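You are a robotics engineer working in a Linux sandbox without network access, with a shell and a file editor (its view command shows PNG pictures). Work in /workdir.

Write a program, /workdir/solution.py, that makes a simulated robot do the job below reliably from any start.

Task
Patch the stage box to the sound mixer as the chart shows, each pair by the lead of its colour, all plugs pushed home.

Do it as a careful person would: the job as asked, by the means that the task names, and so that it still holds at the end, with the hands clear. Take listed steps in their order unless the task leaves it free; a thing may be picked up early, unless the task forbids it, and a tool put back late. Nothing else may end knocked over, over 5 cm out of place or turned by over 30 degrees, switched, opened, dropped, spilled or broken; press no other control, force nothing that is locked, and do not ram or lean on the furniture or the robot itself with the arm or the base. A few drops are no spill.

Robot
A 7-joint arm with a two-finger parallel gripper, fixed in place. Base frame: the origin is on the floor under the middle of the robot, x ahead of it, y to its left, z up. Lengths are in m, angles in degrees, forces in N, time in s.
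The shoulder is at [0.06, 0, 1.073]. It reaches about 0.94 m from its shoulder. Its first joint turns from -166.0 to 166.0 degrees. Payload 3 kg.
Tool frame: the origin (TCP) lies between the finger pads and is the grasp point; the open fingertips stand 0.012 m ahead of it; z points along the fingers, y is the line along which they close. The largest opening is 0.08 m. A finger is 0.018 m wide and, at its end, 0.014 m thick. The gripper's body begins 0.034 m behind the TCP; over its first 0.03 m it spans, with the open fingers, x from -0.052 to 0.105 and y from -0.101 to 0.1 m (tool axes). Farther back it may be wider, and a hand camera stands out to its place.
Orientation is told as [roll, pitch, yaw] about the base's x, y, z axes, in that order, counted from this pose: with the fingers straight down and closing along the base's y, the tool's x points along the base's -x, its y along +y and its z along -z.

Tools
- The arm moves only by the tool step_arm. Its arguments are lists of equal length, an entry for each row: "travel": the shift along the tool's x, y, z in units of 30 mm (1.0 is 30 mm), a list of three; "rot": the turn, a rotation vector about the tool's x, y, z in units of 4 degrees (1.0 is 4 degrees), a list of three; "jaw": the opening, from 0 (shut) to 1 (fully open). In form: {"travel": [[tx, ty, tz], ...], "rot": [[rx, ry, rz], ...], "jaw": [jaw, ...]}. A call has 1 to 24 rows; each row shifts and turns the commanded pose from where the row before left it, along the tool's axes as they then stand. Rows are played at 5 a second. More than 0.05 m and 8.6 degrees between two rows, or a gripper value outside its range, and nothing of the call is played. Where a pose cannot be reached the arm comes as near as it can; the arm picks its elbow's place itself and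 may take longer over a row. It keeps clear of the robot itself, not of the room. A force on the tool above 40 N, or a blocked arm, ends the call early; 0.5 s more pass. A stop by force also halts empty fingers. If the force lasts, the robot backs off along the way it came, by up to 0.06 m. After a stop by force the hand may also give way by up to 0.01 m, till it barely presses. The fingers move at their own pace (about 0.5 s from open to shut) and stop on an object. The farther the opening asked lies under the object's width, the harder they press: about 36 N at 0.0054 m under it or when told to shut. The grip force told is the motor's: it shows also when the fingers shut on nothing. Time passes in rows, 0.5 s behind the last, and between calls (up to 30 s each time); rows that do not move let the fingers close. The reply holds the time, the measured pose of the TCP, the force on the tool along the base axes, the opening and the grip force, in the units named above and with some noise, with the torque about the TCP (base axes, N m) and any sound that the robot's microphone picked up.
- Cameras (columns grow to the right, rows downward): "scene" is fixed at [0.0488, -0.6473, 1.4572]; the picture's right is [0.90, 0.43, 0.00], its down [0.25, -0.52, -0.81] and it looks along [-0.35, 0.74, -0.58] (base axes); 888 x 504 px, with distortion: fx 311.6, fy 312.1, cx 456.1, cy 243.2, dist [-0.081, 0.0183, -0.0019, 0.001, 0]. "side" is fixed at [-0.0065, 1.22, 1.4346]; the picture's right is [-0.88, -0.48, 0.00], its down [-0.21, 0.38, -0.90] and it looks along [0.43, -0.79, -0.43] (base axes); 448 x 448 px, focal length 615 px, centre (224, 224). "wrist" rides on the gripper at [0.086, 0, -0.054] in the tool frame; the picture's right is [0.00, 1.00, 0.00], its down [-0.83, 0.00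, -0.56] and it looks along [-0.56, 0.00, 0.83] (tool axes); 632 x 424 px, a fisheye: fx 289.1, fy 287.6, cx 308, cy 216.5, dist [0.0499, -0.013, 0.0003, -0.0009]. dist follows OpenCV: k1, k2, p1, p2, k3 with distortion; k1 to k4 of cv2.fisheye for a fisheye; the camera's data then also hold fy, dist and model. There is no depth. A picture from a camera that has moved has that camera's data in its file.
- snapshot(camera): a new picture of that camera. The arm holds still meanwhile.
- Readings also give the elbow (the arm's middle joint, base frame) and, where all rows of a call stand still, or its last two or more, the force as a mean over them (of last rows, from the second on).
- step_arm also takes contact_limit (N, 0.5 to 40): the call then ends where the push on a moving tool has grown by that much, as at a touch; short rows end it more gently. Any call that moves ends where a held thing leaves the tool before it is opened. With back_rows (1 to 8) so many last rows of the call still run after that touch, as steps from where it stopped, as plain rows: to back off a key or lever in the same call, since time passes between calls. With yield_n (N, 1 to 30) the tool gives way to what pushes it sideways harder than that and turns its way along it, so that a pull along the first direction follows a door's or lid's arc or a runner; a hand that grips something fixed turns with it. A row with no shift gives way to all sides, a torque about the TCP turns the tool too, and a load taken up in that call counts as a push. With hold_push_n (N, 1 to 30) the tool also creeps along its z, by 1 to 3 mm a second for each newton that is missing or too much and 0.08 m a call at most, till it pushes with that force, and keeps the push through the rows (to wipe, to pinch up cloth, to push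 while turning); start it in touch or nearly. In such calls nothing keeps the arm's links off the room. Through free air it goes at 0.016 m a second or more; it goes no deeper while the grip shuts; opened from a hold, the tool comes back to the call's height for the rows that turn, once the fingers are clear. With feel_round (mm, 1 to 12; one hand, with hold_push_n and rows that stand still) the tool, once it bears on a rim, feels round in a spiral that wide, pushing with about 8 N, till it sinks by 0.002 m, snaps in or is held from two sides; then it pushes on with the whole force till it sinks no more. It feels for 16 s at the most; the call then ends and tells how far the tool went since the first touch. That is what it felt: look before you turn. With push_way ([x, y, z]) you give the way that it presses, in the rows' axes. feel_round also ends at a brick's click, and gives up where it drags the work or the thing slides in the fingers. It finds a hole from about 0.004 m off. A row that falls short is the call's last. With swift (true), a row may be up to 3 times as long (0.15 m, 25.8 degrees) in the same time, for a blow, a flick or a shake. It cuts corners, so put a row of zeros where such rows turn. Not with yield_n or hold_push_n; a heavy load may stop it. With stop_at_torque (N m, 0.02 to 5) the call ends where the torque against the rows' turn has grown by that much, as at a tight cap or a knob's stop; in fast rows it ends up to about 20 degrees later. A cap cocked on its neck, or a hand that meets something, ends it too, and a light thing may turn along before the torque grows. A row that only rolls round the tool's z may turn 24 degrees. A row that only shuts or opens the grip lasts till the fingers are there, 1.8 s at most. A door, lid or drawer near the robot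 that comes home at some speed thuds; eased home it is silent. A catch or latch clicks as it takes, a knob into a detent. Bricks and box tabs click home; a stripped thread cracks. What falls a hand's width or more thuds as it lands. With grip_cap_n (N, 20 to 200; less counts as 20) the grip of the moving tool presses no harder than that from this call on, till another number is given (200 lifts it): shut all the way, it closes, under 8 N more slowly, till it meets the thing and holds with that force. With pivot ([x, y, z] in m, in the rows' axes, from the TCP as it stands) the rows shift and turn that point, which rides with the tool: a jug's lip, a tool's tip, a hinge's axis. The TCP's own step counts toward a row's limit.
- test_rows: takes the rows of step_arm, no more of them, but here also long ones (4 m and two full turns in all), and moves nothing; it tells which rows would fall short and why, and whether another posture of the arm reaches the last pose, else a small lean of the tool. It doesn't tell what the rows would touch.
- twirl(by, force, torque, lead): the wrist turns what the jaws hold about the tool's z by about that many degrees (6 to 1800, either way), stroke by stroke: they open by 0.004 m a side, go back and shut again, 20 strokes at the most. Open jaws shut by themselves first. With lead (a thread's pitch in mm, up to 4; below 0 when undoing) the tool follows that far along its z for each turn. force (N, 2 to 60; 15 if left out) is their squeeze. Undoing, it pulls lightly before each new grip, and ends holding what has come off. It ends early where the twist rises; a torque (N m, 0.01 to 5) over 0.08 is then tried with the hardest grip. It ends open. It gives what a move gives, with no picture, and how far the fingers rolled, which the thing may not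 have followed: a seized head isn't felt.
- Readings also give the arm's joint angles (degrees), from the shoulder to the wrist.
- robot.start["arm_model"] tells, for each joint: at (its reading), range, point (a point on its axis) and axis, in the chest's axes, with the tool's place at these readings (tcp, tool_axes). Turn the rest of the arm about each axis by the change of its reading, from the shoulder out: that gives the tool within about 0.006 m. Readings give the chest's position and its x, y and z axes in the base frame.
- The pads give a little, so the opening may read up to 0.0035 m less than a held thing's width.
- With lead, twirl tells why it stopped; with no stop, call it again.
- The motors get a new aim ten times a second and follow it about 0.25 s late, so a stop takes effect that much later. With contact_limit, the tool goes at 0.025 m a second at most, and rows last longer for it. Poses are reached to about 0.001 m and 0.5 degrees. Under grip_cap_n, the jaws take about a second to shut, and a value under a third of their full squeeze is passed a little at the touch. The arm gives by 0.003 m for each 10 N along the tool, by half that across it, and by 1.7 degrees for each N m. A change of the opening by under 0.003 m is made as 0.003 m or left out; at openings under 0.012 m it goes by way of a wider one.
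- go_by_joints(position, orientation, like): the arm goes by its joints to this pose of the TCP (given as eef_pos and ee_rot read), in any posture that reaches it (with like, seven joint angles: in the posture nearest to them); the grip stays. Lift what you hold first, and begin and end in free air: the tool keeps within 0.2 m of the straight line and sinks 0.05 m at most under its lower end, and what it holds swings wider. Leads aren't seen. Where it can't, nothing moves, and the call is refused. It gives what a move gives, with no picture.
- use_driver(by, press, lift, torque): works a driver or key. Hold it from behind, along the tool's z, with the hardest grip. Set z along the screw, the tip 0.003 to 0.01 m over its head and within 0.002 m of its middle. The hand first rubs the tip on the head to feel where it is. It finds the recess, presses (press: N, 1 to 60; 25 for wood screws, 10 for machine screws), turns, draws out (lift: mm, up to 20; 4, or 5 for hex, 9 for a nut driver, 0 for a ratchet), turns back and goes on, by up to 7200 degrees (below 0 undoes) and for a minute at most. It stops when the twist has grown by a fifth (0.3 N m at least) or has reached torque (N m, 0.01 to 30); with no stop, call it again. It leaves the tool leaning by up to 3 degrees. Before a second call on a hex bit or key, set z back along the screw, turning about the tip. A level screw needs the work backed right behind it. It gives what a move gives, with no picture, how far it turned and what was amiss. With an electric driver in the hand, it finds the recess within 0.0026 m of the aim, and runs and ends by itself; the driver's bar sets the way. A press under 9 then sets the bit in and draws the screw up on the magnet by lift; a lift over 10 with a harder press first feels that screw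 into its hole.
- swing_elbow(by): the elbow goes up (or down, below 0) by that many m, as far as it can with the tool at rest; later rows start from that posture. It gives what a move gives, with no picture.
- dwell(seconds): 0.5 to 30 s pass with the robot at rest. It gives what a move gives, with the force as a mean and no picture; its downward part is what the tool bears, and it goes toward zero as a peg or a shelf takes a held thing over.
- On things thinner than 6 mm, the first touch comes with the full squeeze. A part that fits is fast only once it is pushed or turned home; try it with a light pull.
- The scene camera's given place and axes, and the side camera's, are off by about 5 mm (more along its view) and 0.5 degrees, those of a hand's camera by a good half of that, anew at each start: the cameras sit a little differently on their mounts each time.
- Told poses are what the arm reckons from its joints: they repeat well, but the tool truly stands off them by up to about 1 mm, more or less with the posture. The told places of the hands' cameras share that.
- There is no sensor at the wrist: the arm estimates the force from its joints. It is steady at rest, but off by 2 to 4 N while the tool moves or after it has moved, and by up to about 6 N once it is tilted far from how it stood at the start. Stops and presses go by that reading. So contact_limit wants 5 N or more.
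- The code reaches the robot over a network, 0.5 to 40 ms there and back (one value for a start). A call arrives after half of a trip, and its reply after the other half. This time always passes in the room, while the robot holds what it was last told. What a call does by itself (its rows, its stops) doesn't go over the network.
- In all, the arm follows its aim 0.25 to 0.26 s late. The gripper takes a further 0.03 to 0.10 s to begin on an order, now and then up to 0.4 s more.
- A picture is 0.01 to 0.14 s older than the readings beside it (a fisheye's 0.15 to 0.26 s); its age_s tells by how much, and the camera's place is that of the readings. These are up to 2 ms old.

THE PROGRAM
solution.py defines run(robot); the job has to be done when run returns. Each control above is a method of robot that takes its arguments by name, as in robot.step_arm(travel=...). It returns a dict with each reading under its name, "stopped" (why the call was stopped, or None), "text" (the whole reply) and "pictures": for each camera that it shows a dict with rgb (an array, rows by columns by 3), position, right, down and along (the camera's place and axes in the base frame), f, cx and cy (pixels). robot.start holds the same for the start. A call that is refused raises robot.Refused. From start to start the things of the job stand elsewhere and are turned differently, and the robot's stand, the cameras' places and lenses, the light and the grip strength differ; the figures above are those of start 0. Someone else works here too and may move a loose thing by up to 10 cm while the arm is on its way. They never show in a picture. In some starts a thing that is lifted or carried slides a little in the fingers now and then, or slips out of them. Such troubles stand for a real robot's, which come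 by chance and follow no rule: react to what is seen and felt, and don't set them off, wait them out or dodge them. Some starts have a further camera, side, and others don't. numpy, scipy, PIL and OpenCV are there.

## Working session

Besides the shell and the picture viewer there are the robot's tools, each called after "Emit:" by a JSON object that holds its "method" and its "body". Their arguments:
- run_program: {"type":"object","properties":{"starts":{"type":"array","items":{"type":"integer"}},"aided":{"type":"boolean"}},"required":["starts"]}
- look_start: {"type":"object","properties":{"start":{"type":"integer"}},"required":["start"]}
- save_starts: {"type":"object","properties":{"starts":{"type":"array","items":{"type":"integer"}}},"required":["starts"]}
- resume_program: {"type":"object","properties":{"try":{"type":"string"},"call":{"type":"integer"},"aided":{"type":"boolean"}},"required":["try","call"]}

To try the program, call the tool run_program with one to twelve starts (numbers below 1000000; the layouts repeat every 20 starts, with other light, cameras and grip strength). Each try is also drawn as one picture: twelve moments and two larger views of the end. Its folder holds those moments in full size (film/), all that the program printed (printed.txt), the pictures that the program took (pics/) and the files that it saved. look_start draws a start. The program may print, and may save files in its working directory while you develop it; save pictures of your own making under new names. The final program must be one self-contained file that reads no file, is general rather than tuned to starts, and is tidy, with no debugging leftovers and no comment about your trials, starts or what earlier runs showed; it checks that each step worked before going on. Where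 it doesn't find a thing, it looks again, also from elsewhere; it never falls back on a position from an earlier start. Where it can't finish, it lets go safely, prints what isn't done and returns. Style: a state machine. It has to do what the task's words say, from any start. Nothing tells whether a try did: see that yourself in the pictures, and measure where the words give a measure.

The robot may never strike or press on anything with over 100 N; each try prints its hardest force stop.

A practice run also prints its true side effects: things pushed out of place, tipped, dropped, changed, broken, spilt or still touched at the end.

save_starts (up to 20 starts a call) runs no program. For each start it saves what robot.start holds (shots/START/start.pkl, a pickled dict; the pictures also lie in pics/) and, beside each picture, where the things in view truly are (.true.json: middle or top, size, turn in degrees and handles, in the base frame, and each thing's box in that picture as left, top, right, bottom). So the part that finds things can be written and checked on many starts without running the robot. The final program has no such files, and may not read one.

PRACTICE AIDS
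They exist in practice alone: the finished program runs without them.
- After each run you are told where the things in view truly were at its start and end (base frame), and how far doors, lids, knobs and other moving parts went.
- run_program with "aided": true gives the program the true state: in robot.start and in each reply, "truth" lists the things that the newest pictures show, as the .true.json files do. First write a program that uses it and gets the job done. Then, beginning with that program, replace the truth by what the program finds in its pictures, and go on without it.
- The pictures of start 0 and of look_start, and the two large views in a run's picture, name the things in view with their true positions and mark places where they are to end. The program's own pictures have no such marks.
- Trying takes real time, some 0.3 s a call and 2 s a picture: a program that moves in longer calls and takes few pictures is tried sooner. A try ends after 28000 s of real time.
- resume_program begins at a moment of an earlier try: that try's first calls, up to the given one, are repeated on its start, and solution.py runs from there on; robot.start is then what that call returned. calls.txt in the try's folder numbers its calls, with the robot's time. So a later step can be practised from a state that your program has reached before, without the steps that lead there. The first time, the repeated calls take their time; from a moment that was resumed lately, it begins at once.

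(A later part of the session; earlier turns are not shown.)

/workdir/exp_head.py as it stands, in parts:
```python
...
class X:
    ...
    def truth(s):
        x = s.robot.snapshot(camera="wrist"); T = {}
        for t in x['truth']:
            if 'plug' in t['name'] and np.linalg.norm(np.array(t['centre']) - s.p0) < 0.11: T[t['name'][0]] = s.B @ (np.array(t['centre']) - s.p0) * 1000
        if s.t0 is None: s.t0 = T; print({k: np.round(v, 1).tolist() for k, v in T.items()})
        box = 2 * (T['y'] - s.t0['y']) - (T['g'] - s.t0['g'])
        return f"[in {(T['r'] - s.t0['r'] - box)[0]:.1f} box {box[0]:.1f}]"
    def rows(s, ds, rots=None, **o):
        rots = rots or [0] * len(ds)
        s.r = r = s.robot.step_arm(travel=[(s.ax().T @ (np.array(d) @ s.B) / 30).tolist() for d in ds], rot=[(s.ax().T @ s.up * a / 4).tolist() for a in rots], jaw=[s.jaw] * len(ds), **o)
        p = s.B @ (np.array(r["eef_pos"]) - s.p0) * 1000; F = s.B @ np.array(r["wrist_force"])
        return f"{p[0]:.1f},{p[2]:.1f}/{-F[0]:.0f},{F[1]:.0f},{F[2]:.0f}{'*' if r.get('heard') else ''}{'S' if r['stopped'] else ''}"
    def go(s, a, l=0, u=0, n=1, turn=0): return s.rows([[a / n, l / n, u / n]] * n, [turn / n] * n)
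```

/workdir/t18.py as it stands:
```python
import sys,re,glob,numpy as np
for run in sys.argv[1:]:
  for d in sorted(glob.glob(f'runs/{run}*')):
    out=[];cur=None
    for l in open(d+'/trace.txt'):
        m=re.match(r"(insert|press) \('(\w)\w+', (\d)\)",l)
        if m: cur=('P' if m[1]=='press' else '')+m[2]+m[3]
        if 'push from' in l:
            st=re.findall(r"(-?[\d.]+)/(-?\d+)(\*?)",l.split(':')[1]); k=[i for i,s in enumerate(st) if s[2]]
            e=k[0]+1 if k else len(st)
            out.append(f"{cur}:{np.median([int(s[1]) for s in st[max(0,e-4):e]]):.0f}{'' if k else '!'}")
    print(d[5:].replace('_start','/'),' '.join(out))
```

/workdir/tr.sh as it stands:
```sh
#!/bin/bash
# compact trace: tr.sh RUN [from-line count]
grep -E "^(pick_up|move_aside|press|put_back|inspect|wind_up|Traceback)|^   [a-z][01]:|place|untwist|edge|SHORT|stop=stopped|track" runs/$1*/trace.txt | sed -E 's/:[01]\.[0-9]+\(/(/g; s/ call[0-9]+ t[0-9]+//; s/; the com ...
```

Emit:
{"method": "resume_program", "body": {"try": "014_start35", "call": 647, "aided": true}}

```text
start 35: the program ran to its end; ended at 878 s after 3 calls; force stops 0; side effects: pb red a is still touched; picture: runs/018_start35/film.png
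truly, at the start (base frame, m): red lead middle [0.383, 0.578, 0.744]; red plug middle [0.211, 0.811, 0.747], turned -144.0 degrees; red plug middle [0.588, 0.376, 0.747], turned 52.0 degrees; yellow lead middle [0.415, 0.315, 0.743]; yellow plug middle [0.215, 0.526, 0.747], turned -138.0 degrees; yellow plug middle [0.615, 0.106, 0.747], turned 46.0 degrees; green lead middle [0.38, 0.586, 0.743]; green plug middle [0.165, 0.78, 0.747], turned -133.0 degrees; green plug middle [0.61, 0.411, 0.747], turned 58.0 degrees; blue lead middle [0.411, 0.428, 0.743]; blue plug middle [0.198, 0.625, 0.747], turned 78.0 degrees; blue plug middle [0.594, 0.206, 0.747], turned -154.0 degrees; white lead middle [0.506, 0.387, 0.743]; white plug middle [0.321, 0.61, 0.747], turned -140.0 degrees; white plug middle [0.693, 0.167, 0.747], turned 37.0 degrees; orange lead middle [0.333, 0.435, 0.743]
truly, at the end (base frame, m): red lead middle [0.338, 0.519, 0.757]; red plug middle [0.295, 0.724, 0.78], turned 135.0 degrees; red plug middle [0.563, 0.49, 0.78], turned 127.0 degrees; yellow lead middle [0.328, 0.514, 0.76]; yellow plug middle [0.326, 0.699, 0.78], turned 133.0 degrees; yellow plug middle [0.539, 0.522, 0.78], turned 138.0 degrees; green lead middle [0.388, 0.463, 0.756]; green plug middle [0.354, 0.67, 0.78], turned -44.0 degrees; green plug middle [0.611, 0.426, 0.78], turned 137.0 degrees; blue lead middle [0.413, 0.429, 0.76]; blue plug middle [0.382, 0.642, 0.78], turned 114.0 degrees; blue plug middle [0.635, 0.394, 0.78], turned -56.0 degrees; white lead middle [0.418, 0.419, 0.756]; white plug middle [0.41, 0.613, 0.78], turned -43.0 degrees; white plug middle [0.587, 0.458, 0.78], turned -55.0 degrees; orange lead middle [0.447, 0.379, 0.758]
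{'r': [11.1, -0.5, -9.9], 'y': [24.2, -40.5, -8.9], 'g': [23.8, -80.8, -8.9]}
15.3,-0.6/-6,5,-2  [in 8.5 box 4.3] 0.0125 [0.1, -4.3, 46.3]
```

```bash
cd /workdir && cat exp_head.py > solution.py; cat >> solution.py <<'E'
def run(robot):
    x = X(robot); x.truth()
    print(x.rows([[24, 0, 0]]), x.truth(), x.r['opening'], x.r['ee_rot'])
    print(x.go(-3), x.rows([[15, 0, 0]]), x.truth(), x.r['opening'], x.r['ee_rot'])
E
```

```text
(no output)
```

Emit:
{"method": "resume_program", "body": {"try": "014_start35", "call": 647, "aided": true}}

```text
start 35: the program ran to its end; ended at 879 s after 6 calls; force stops 0; side effects: pb red a is still touched; picture: runs/019_start35/film.png
truly, at the start (base frame, m): red lead middle [0.383, 0.578, 0.744]; red plug middle [0.211, 0.811, 0.747], turned -144.0 degrees; red plug middle [0.588, 0.376, 0.747], turned 52.0 degrees; yellow lead middle [0.415, 0.315, 0.743]; yellow plug middle [0.215, 0.526, 0.747], turned -138.0 degrees; yellow plug middle [0.615, 0.106, 0.747], turned 46.0 degrees; green lead middle [0.38, 0.586, 0.743]; green plug middle [0.165, 0.78, 0.747], turned -133.0 degrees; green plug middle [0.61, 0.411, 0.747], turned 58.0 degrees; blue lead middle [0.411, 0.428, 0.743]; blue plug middle [0.198, 0.625, 0.747], turned 78.0 degrees; blue plug middle [0.594, 0.206, 0.747], turned -154.0 degrees; white lead middle [0.506, 0.387, 0.743]; white plug middle [0.321, 0.61, 0.747], turned -140.0 degrees; white plug middle [0.693, 0.167, 0.747], turned 37.0 degrees; orange lead middle [0.333, 0.435, 0.743]
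truly, at the end (base frame, m): red lead middle [0.342, 0.525, 0.757]; red plug middle [0.301, 0.734, 0.78], turned 133.0 degrees; red plug middle [0.563, 0.49, 0.78], turned 127.0 degrees; yellow lead middle [0.328, 0.519, 0.76]; yellow plug middle [0.329, 0.706, 0.78], turned 131.0 degrees; yellow plug middle [0.539, 0.522, 0.78], turned 138.0 degrees; green lead middle [0.389, 0.467, 0.756]; green plug middle [0.356, 0.676, 0.78], turned -46.0 degrees; green plug middle [0.611, 0.426, 0.78], turned 137.0 degrees; blue lead middle [0.413, 0.434, 0.76]; blue plug middle [0.383, 0.647, 0.78], turned 112.0 degrees; blue plug middle [0.635, 0.394, 0.78], turned -56.0 degrees; white lead middle [0.417, 0.422, 0.756]; white plug middle [0.41, 0.617, 0.78], turned -45.0 degrees; white plug middle [0.587, 0.458, 0.78], turned -55.0 degrees; orange lead middle [0.446, 0.382, 0.758]
{'r': [11.1, -0.5, -9.9], 'y': [24.2, -40.5, -8.9], 'g': [23.8, -80.8, -8.9]}
16.5,-0.7/20,1,5 [in 8.5 box 5.7] 0.0128 [-0.1, -3.5, 46.1]
16.8,-0.7/7,2,1 28.6,-1.1/19,4,3* [in 11.3 box 12.8] 0.013 [0.0, -3.5, 45.5]
```

```bash
cd /workdir && cat exp_head.py > solution.py; cat >> solution.py <<'E'
def run(robot):
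    x = X(robot); x.truth()
    x.jaw = 0.022 / 0.08; x.rows([[0,0,0]] * 3); print(x.go(-28, 0, -2, 4)); x.jaw = 0.0095 / 0.08; x.rows([[0,0,0]] * 3)
    for k in range(3):
        p = x.B @ (np.array(x.r["eef_pos"]) - x.p0) * 1000
        s = x.rows([[30, 0, 0]]); print(np.round(p, 1), s, x.truth(), x.r['opening'], x.r['ee_rot'])
        if '*' in s: break
        x.go(-10, n=2)
E
```

```text
(no output)
```

Emit:
{"method": "resume_program", "body": {"try": "014_start35", "call": 647, "aided": true}}

```text
start 35: the program ran to its end; ended at 885 s after 12 calls; force stops 2, the hardest at 40 N; side effects: pb red a is still touched; picture: runs/020_start35/film.png
truly, at the start (base frame, m): red lead middle [0.383, 0.578, 0.744]; red plug middle [0.211, 0.811, 0.747], turned -144.0 degrees; red plug middle [0.588, 0.376, 0.747], turned 52.0 degrees; yellow lead middle [0.415, 0.315, 0.743]; yellow plug middle [0.215, 0.526, 0.747], turned -138.0 degrees; yellow plug middle [0.615, 0.106, 0.747], turned 46.0 degrees; green lead middle [0.38, 0.586, 0.743]; green plug middle [0.165, 0.78, 0.747], turned -133.0 degrees; green plug middle [0.61, 0.411, 0.747], turned 58.0 degrees; blue lead middle [0.411, 0.428, 0.743]; blue plug middle [0.198, 0.625, 0.747], turned 78.0 degrees; blue plug middle [0.594, 0.206, 0.747], turned -154.0 degrees; white lead middle [0.506, 0.387, 0.743]; white plug middle [0.321, 0.61, 0.747], turned -140.0 degrees; white plug middle [0.693, 0.167, 0.747], turned 37.0 degrees; orange lead middle [0.333, 0.435, 0.743]
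truly, at the end (base frame, m): red lead middle [0.341, 0.523, 0.757]; red plug middle [0.3, 0.731, 0.78], turned 133.0 degrees; red plug middle [0.563, 0.49, 0.78], turned 127.0 degrees; yellow lead middle [0.328, 0.516, 0.76]; yellow plug middle [0.327, 0.702, 0.78], turned 132.0 degrees; yellow plug middle [0.539, 0.522, 0.78], turned 138.0 degrees; green lead middle [0.389, 0.465, 0.756]; green plug middle [0.355, 0.673, 0.78], turned -45.0 degrees; green plug middle [0.611, 0.426, 0.78], turned 137.0 degrees; blue lead middle [0.413, 0.431, 0.76]; blue plug middle [0.382, 0.644, 0.78], turned 113.0 degrees; blue plug middle [0.635, 0.394, 0.78], turned -56.0 degrees; white lead middle [0.418, 0.42, 0.756]; white plug middle [0.41, 0.615, 0.78], turned -45.0 degrees; white plug middle [0.587, 0.458, 0.78], turned -55.0 degrees; orange lead middle [0.447, 0.38, 0.758]
{'r': [11.1, -0.5, -9.9], 'y': [24.2, -40.5, -8.9], 'g': [23.8, -80.8, -8.9]}
-28.5,-2.2/0,0,1
[-28.4   0.   -2. ] -21.0,-2.5/2,-0,0S [in 2.8 box 0.0] 0.009 [-0.2, -4.3, 46.5]
[-31.2   0.9  -2.4] -17.0,-3.3/2,-0,3S [in 5.7 box 0.7] 0.009 [-0.3, -3.7, 46.5]
[-27.1   2.5  -3.7] -2.2,-4.7/15,-0,4* [in 14.1 box 7.1] 0.0088 [-0.4, -3.1, 46.5]
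```

```bash
cd /workdir && cat exp_head.py > solution.py; cat >> solution.py <<'E'
def run(robot):
    x = X(robot); x.truth()
    x.jaw = 0.022 / 0.08; x.rows([[0,0,0]] * 3); print(x.go(-28, 0, -2, 4)); x.jaw = 0.0095 / 0.08; x.rows([[0,0,0]] * 3)
    print(x.go(4, n=2))
    for k in range(8):
        s = x.go(1.2); print(s, end=' ')
        if -x.inw @ x.r['wrist_force'] > 9: break
    for k in range(4):
        s = x.rows([[20, 0, 0], [-8, 0, 0]]); print('\n', s, x.truth(), x.r['opening'], x.r['ee_rot'])
        if '*' in s: break
        for k in range(8):
            if -x.inw @ x.r['wrist_force'] > 9: break
            s = x.go(1.2); print(s, end=' ')
E
```

```text
(no output)
```

Emit:
{"method": "resume_program", "body": {"try": "014_start35", "call": 647, "aided": true}}

```text
start 35: the program ran to its end; ended at 887 s after 14 calls; force stops 0; side effects: pb red a is still touched; picture: runs/021_start35/film.png
truly, at the start (base frame, m): red lead middle [0.383, 0.578, 0.744]; red plug middle [0.211, 0.811, 0.747], turned -144.0 degrees; red plug middle [0.588, 0.376, 0.747], turned 52.0 degrees; yellow lead middle [0.415, 0.315, 0.743]; yellow plug middle [0.215, 0.526, 0.747], turned -138.0 degrees; yellow plug middle [0.615, 0.106, 0.747], turned 46.0 degrees; green lead middle [0.38, 0.586, 0.743]; green plug middle [0.165, 0.78, 0.747], turned -133.0 degrees; green plug middle [0.61, 0.411, 0.747], turned 58.0 degrees; blue lead middle [0.411, 0.428, 0.743]; blue plug middle [0.198, 0.625, 0.747], turned 78.0 degrees; blue plug middle [0.594, 0.206, 0.747], turned -154.0 degrees; white lead middle [0.506, 0.387, 0.743]; white plug middle [0.321, 0.61, 0.747], turned -140.0 degrees; white plug middle [0.693, 0.167, 0.747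], turned 37.0 degrees; orange lead middle [0.333, 0.435, 0.743]
truly, at the end (base frame, m): red lead middle [0.342, 0.526, 0.757]; red plug middle [0.303, 0.735, 0.78], turned 133.0 degrees; red plug middle [0.563, 0.49, 0.78], turned 127.0 degrees; yellow lead middle [0.329, 0.519, 0.76]; yellow plug middle [0.329, 0.705, 0.78], turned 130.0 degrees; yellow plug middle [0.539, 0.522, 0.78], turned 138.0 degrees; green lead middle [0.389, 0.467, 0.756]; green plug middle [0.356, 0.676, 0.78], turned -46.0 degrees; green plug middle [0.611, 0.426, 0.78], turned 137.0 degrees; blue lead middle [0.413, 0.433, 0.76]; blue plug middle [0.383, 0.646, 0.78], turned 110.0 degrees; blue plug middle [0.635, 0.394, 0.78], turned -56.0 degrees; white lead middle [0.417, 0.421, 0.756]; white plug middle [0.41, 0.617, 0.78], turned -46.0 degrees; white plug middle [0.587, 0.458, 0.78], turned -55.0 degrees; orange lead middle [0.447, 0.382, 0.758]
{'r': [11.1, -0.5, -9.9], 'y': [24.2, -40.5, -8.9], 'g': [23.8, -80.8, -8.9]}
-29.0,-1.6/1,-1,1
-24.7,-2.0/1,1,1
-23.8,-2.1/1,0,0 -23.4,-1.8/4,-1,2 -23.3,-1.9/7,-1,1 -23.0,-1.8/10,-1,2 
 -9.6,-2.2/5,3,0 [in 8.5 box 5.7] 0.0088 [0.1, -4.5, 46.5]
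-9.4,-2.3/10,0,3 
 2.1,-2.7/9,6,1* [in 14.9 box 11.4] 0.009 [0.1, -4.4, 46.6]
```

```bash
cd /workdir
cat common_dev.py edit.py; grep -n "^scan" runs/014_start34/trace.txt | tail -22 | tr '\n' ' '; ./tr.sh 014_start34 | sed -n 12,75p | cut -c1-190
```

```text
import pickle, numpy as np, cv2, json
def load(i): return pickle.load(open(f'shots/{i}/start.pkl','rb'))
def sv(name,rgb): cv2.imwrite(f'/workdir/view/{name}.png', np.ascontiguousarray(rgb[...,::-1]))
def sheet(ims,cols):
    h=max(i.shape[0] for i in ims); w=max(i.shape[1] for i in ims)
    rows=(len(ims)+cols-1)//cols
    o=np.zeros((rows*h,cols*w,3),np.uint8)
    for k,i in enumerate(ims):
        if i.ndim==2: i=np.dstack([i]*3)
        o[k//cols*h:k//cols*h+i.shape[0],k%cols*w:k%cols*w+i.shape[1]]=i
    return o
import glob,os,re
def surveys():
    o={}
    for f in sorted(glob.glob('/workdir/runs/00[45]_start*/log.pkl')):
        o[int(re.search(r'start(\d+)',f).group(1))]=f
    return dict(sorted(o.items()))

def survey_views(k,View):
    L=pickle.load(open(surveys()[k],'rb'))
    return L,{i:View(s['pictures']['wrist'],s['last']) for i,s in enumerate(L) if 'wrist' in s['pictures'] and 'last' in s}
def run_views(run,View):
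    from PIL import Image
    d=glob.glob(f'/workdir/runs/{run}*')[0]
    L=pickle.load(open(d+'/log.pkl','rb')); fs=sorted((f for f in glob.glob(d+'/pics/*_wrist.png') if not f.endswith('/000_wrist.png')),key=lambda f:int(os.path.basename(f).split('_')[0]))
    class Lazy:
        def __len__(s): return len(L)
        def __getitem__(s,i):   # 1-based, as in trace.txt
            f=fs[i-1]; p=json.load(open(f[:-4]+'.json')); p['rgb']=np.array(Image.open(f).convert('RGB'))
            return View(p,L[i-1]['reading'],L[i-1]['mount'])
    return [None]+L,Lazy()

def rebuild(run,i):
    """Table as it was after the scan that ended with picture i."""
    import core
    L,V=run_views(run,core.View); k=int(re.search(r'start(\d+)',glob.glob(f'/workdir/runs/{run}*')[0]).group(1))
    class R: start=load(k%20); Refused=Exception
    arm=core.Arm(R); arm.reading=L[i]['reading']; t=L[i]['table']
    T=core.Table(arm,[core.Box(*b) for b in t['boxes']],None); T.sockets=t['sockets']; T.seated=t['seated']
    T.loose={e:core.Plug(**p) for e,p in t['loose'].items()}
    j=i
    while L[j]['state']=='scan':
        v=V[j]; a=np.sign(T.front.local(v.position)[0])*0.2
        T.maps.append(T.map(v,T.front.middle+a*T.front.right-0.14*T.front.inward,0.56,0.42)); j-=1
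    f=[n for n in range(1,len(L)) if L[n]['state']=='scan'][:2]
    T.edge=core.find_edge([V[n] for n in f],T.front,0.18)
    return L,V,T
def sub(path, pairs):
    s=open(path).read()
    for a,b in pairs:
        if isinstance(a,tuple):
            i=s.index(a[0]); j=s.index(a[1],i) if a[1] else len(s); s=s[:i]+b+s[j:]
        else:
            assert a in s,(path,a); s=s.replace(a,b)
    open(path,'w').write(s)
110:scan  call183 t242 122:scan  call201 t270 148:scan  call237 t316 161:scan  call256 t342 173:scan  call272 t367 185:scan  call288 t391 198:scan  call309 t428 225:scan  call352 t483 251:scan  call387 t529 278:scan  call431 t580 290:scan  call449 t609 302:scan  call467 t644 314:scan  call485 t678 327:scan  call503 t712 354:scan  call544 t764 381:scan  call584 t814 394:scan  call602 t842 421:scan  call638 t888 455:scan  call700 t957 483:scan  call739 t1007 510:scan  call779 t1058 568:scan  call824 t1099 move_aside ('orange', 1)
  place ('orange', 1) True grasp op0.044 yaw-3 lean0 room43.0 -> ([400.0, 191.0], -3) 0.3s
   r0(-323,115,88) r1(219,27,-60) o0(-158,157,85) o1(402,191,-94) y0(-404,210,88) g0(-309,49,88) g1(253,41,-85) b0(-183,134,82) b1(379,124,-87) w0(-197,103,88) w1(366,79,-85)
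move_aside ('orange', 0)
  place ('orange', 0) False grasp op0.044 yaw-3 lean0 room7.2 -> ([-160.0, 181.0], -1) 0.1s
   r0(-323,116,87) r1(218,26,-63) o0(-160,181,89) o1(401,191,-94) y0(-400,210,87) g0(-308,49,89) g1(254,41,-84) b0(-183,134,84) b1(379,125,-86) w0(-196,104,87) w1(366,78,-87)
pick_up ('orange', 0)
  untwist [26.7, -10.1, 46.6, 138.9, 15.1, 46.9, -71.1] [71.4, -7.0, 2.3, 139.2, 5.3, 45.7, -63.8] 2.0 None
   r0(-322,116,88) r1(218,27,-62) o1(422,193,-92) y0(-381,211,91) g0(-308,49,90) g1(253,41,-83) b0(-183,134,82) b1(378,124,-86) w0(-196,107,97) w1(365,77,-87)
move_aside ('white', 0)
  place ('white', 0) False grasp op0.044 yaw1 lean0 room11.3 -> ([-190.0, 181.0], 10) 0.2s
   r0(-323,117,85) r1(218,27,-61) o1(423,194,-91) y0(-381,212,90) g0(-308,50,88) g1(253,42,-85) b0(-183,134,82) b1(379,125,-86) w0(-191,181,104) w1(357,78,-89)
pick_up ('white', 0)
  untwist [74.0, 10.0, -43.1, 118.5, 3.4, 69.0, -16.4] [40.2, 7.4, -8.0, 118.4, -2.5, 69.0, -11.9] 1.8 None
   r0(-321,115,87) r1(217,26,-57) o1(423,193,-93) y0(-381,212,91) g0(-309,50,88) g1(253,42,-85) b0(-183,135,83) b1(379,125,-86) w1(359,81,-90)
move_aside ('red', 1)
  place ('red', 1) False grasp op0.044 yaw19 lean24 room3.2 -> ([220.1, 162.5], 1) 0.2s
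   r0(-312,115,85) r1(225,22,-61) o1(423,193,-91) y0(-382,211,91) g0(-309,49,91) g1(253,42,-88) b0(-183,134,82) b1(378,125,-85) w1(362,80,-96)
move_aside ('red', 1)
  place ('red', 1) False grasp op0.044 yaw13 lean24 room2.4 -> ([234.6, 165.2], -3) 0.2s
   r0(-306,115,86) r1(231,19,-65) o1(423,194,-92) y0(-381,211,90) g0(-308,50,90) g1(253,42,-90) b0(-183,135,83) b1(379,124,-87) w1(364,80,-100)
move_aside ('red', 1)
  place ('red', 1) False grasp op0.044 yaw8 lean24 room2.9 -> ([234.4, 162.5], -5) 0.2s
  untwist [27.1, 23.1, 50.2, 107.0, -10.4, 71.2, 36.4] [60.4, 16.0, 12.8, 107.1, 3.5, 70.5, 26.6] 1.8 None
   r0(-298,115,86) r1(245,17,-67) o1(423,193,-92) y0(-381,211,91) g0(-308,50,88) g1(254,42,-85) b0(-183,134,81) b1(379,124,-87) w1(367,81,-101)
move_aside ('red', 1)
  place ('red', 1) False grasp op0.044 yaw178 lean-20 room4.6 -> ([249.0, 161.4], 169) 0.2s
   r0(-289,118,86) r1(254,15,-67) o1(423,193,-91) y0(-381,212,91) g0(-308,50,88) g1(254,41,-83) b0(-183,135,82) b1(379,124,-87) w1(368,81,-101)
pick_up ('blue', 0)
  {'contact_limit': 15} F[0.2, 1.0, 0.1] op0.0123 rot[0.0, -3.3, 48.3] heard=None stop=stopped in row 8: the force on the tool changed by as much as was asked
   r0(-289,118,85) r1(252,16,-67) o1(423,194,-91) y0(-381,211,91) g0(-308,50,87) g1(254,42,-84) b1(357,126,-85) w1(367,80,-102)
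pick_up ('white', 1)
   r0(-289,116,85) r1(244,15,-73) o1(423,193,-93) y0(-381,211,91) g0(-309,50,88) g1(254,41,-85) b1(357,126,-84)
pick_up ('green', 0)
  {'contact_limit': 15} F[1.9, -1.0, 1.9] op0.0126 rot[-0.3, -4.2, 48.8] heard=None stop=stopped in row 7: the force on the tool changed by as much as was asked
   r0(-289,116,85) r1(249,15,-69) o1(423,193,-92) y0(-381,212,90) g1(248,43,-86) b1(357,126,-85)
move_aside ('red', 1)
  place ('red', 1) False grasp op0.044 yaw177 lean-20 room3.1 -> ([248.9, 161.4], 169) 0.2s
   r0(-279,117,81) r1(259,14,-71) o1(423,193,-91) y0(-381,211,91) g1(256,41,-90) b1(357,126,-84)
move_aside ('red', 1)
  place ('red', 1) False grasp op0.044 yaw177 lean-20 room2.7 -> ([263.4, 164.1], 169) 0.2s
   r0(-270,118,83) r1(268,14,-71) o1(423,193,-92) y0(-381,211,91) g1(261,38,-84) b1(357,127,-84)
move_aside ('red', 1)
  place ('red', 1) False grasp op0.044 yaw175 lean-30 room2.2 -> ([277.7, 171.4], 168) 0.2s
  track [[-0.1, -0.8], [-0.1, -1.2]]
   r0(-261,120,87) r1(278,9,-70) o1(423,193,-92) y0(-381,211,91) g1(265,37,-83) b1(357,126,-85)
move_aside ('green', 1)
  place ('green', 1) False grasp op0.044 yaw5 lean18 room3.6 -> ([264.3, 160.9], -8) 0.2s
  untwist [28.5, 22.3, 48.2, 107.2, -9.0, 70.7, 35.4] [60.8, 16.1, 12.2, 107.1, 4.2, 70.5, 26.1] 1.8 None
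   r0(-259,125,89) r1(275,21,-55) o1(423,193,-91) y0(-381,212,91) g1(268,153,-103) b1(357,126,-85)
pick_up ('green', 1)
   r0(-258,122,87) r1(275,21,-54) o1(423,193,-91) y0(-381,211,91) b1(357,126,-85)
pick_up ('yellow', 0)
  untwist [46.2, 17.7, 50.6, 115.5, -14.4, 50.8, -32.0] [89.7, 11.7, 4.6, 115.6, 2.2, 49.9, -43.3] 2.0 None
  track [[-0.2, -0.8], [-0.2, -0.8]]
   r0(-257,124,90) r1(275,21,-56) o1(423,193,-91) b1(357,126,-85)
move_aside ('red', 1)
  place ('red', 1) False grasp op0.044 yaw34 lean24 room1.6 -> ([280.7, 177.5], 7) 0.2s
  track [[-0.5, -1.5], [-0.5, -1.0]]
   r1(290,167,-99) r0(-260,120,85) o1(423,193,-91) b1(352,126,-84)
pick_up ('blue', 1)
   r1(291,176,-105) r0(-259,119,81) o1(423,194,-90)
pick_up ('orange', 1)
  {'contact_limit': 15} F[-0.3, -0.7, 1.2] op0.0126 rot[0.2, -4.1, 43.7] heard=None stop=stopped in row 7: the force on the tool changed by as much as was asked
```

```bash
cd /workdir && sed -n 148,200p runs/014_start34/trace.txt | grep -vE "^   r0|^choose|^scan" | cut -c1-170; for r in 014_start33 014_start35 013_start25; do echo $r; grep -A7 "^move_aside" runs/$r/trace.txt | grep -E "^move|place|grip_cap|stop=stopped|^let_go" | awk '/^move/{printf "\n%s %s%s ",$2,$3,$4} /place/{printf "%s %s %s %s ",$6,$7,$8,$9} /grip_cap/{for(i=1;i<=NF;i++) if($i~/^op/) printf "%s ",$i} /stop=stopped/{printf "STOP "}'; echo; done
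```

```text
  pic 42
  untwist [74.0, 10.0, -43.1, 118.5, 3.4, 69.0, -16.4] [40.2, 7.4, -8.0, 118.4, -2.5, 69.0, -11.9] 1.8 None
  pic 43
move_aside ('red', 1) call247 t327
  pic 44
  fit red d[-0.0, -0.1, -0.0] yaw5.5 slope-0.0 z0.7474 s0.96
  fit red d[0.2, 0.1, -0.3] yaw6.1 slope-1.0 z0.7471 s0.96
  place ('red', 1) False grasp op0.044 yaw19 lean24 room3.2 -> ([220.1, 162.5], 1) 0.2s
  call254 t339 {'grip_cap_n': 20} F[-0.7, -0.5, 5.3] op0.0 rot[-0.1, -24.2, 64.6] heard=None stop=None 
let_go ('red', 1) call254 t339
  pic 45
  pic 46
move_aside ('red', 1) call263 t350
  pic 47
  fit red d[-0.4, -0.1, 0.0] yaw4.4 slope0.0 z0.7474 s0.95
  fit red d[-0.8, -0.9, 0.9] yaw4.8 slope-0.1 z0.7483 s0.94
  place ('red', 1) False grasp op0.044 yaw13 lean24 room2.4 -> ([234.6, 165.2], -3) 0.2s
  call270 t363 {'grip_cap_n': 20} F[-0.8, -1.8, 3.8] op0.0 rot[0.1, -24.3, 58.5] heard=None stop=None 
let_go ('red', 1) call270 t363
  pic 48
  pic 49
move_aside ('red', 1) call279 t375
  pic 50
  fit red d[-0.3, 0.4, 0.0] yaw3.8 slope0.0 z0.7474 s0.93
  fit red d[-0.3, -1.2, 2.0] yaw3.3 slope0.1 z0.7494 s0.94
  place ('red', 1) False grasp op0.044 yaw8 lean24 room2.9 -> ([234.4, 162.5], -5) 0.2s
  call286 t388 {'grip_cap_n': 20} F[0.3, -1.6, 3.1] op0.0 rot[0.2, -24.1, 53.4] heard=None stop=None 
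let_go ('red', 1) call286 t388
  pic 51
  untwist [27.1, 23.1, 50.2, 107.0, -10.4, 71.2, 36.4] [60.4, 16.0, 12.8, 107.1, 3.5, 70.5, 26.6] 1.8 None
  pic 52
move_aside ('red', 1) call298 t403
  pic 53
  fit red d[-1.9, 0.3, 0.0] yaw1.8 slope0.0 z0.7474 s0.95
  fit red d[-1.8, 0.2, 0.4] yaw2.2 slope-0.5 z0.7478 s0.95
  place ('red', 1) False grasp op0.044 yaw178 lean-20 room4.6 -> ([249.0, 161.4], 169) 0.2s
  call307 t424 {'grip_cap_n': 20} F[-2.3, -1.0, 8.4] op0.0 rot[0.0, 20.1, -137.4] heard=None stop=None 
let_go ('red', 1) call307 t424
  pic 54
  pic 55
014_start33

('orange', 1)call45 op0.044 yaw4 lean0 room4.8 op0.0291 
('orange', 0)call63 op0.044 yaw1 lean0 room3.7 op0.0291 
('yellow', 0)call120 op0.044 yaw22 lean0 room43.0 op0.0291 STOP 
('yellow', 0)call137 op0.044 yaw13 lean0 room25.8 op0.0291 
('red', 1)call191 op0.044 yaw8 lean0 room9.2 op0.0291 
('red', 1)call209 op0.044 yaw-29 lean0 room9.9 op0.0291 
('red', 1)call227 op0.044 yaw-34 lean0 room26.8 op0.0291 
('white', 0)call282 op0.044 yaw5 lean0 room36.5 op0.0291 
('green', 0)call450 op0.044 yaw3 lean10 room38.7 op0.0291 
014_start35

('yellow', 0)call51 op0.044 yaw-5 lean0 room43.0 op0.029 
('orange', 1)call106 op0.044 yaw-3 lean0 room16.9 op0.029 
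('white', 0)call159 op0.044 yaw-8 lean0 room10.3 op0.029 
('red', 1)call215 op0.044 yaw4 lean10 room8.3 op0.029 
('green', 1)call303 op0.044 yaw179 lean-30 room3.3 op0.0 
('green', 1)call321 op0.044 yaw170 lean-30 room2.8 op0.0 
('green', 1)call339 op0.044 yaw172 lean-30 room-0.3 op0.029 
('red', 0)call614 op0.044 yaw-22 lean18 room22.8 op0.029 
('red', 0)call699 
('red', 0)call730 
('red', 0)call788 
013_start25

('yellow', 0)call51 op0.044 yaw-11 lean0 room47.6 op0.0 
('yellow', 0)call67 op0.044 yaw-16 lean0 room43.0 op0.0292 STOP 
('orange', 1)call126 op0.044 yaw-3 lean0 room28.9 op0.0292 
('white', 0)call220 op0.044 yaw-2 lean0 room22.2 op0.0292 
('green', 1)call314 op0.044 yaw-5 lean18 room8.0 op0.0292 
('green', 0)call413 op0.044 yaw-15 lean24 room8.3 op0.0292 
```

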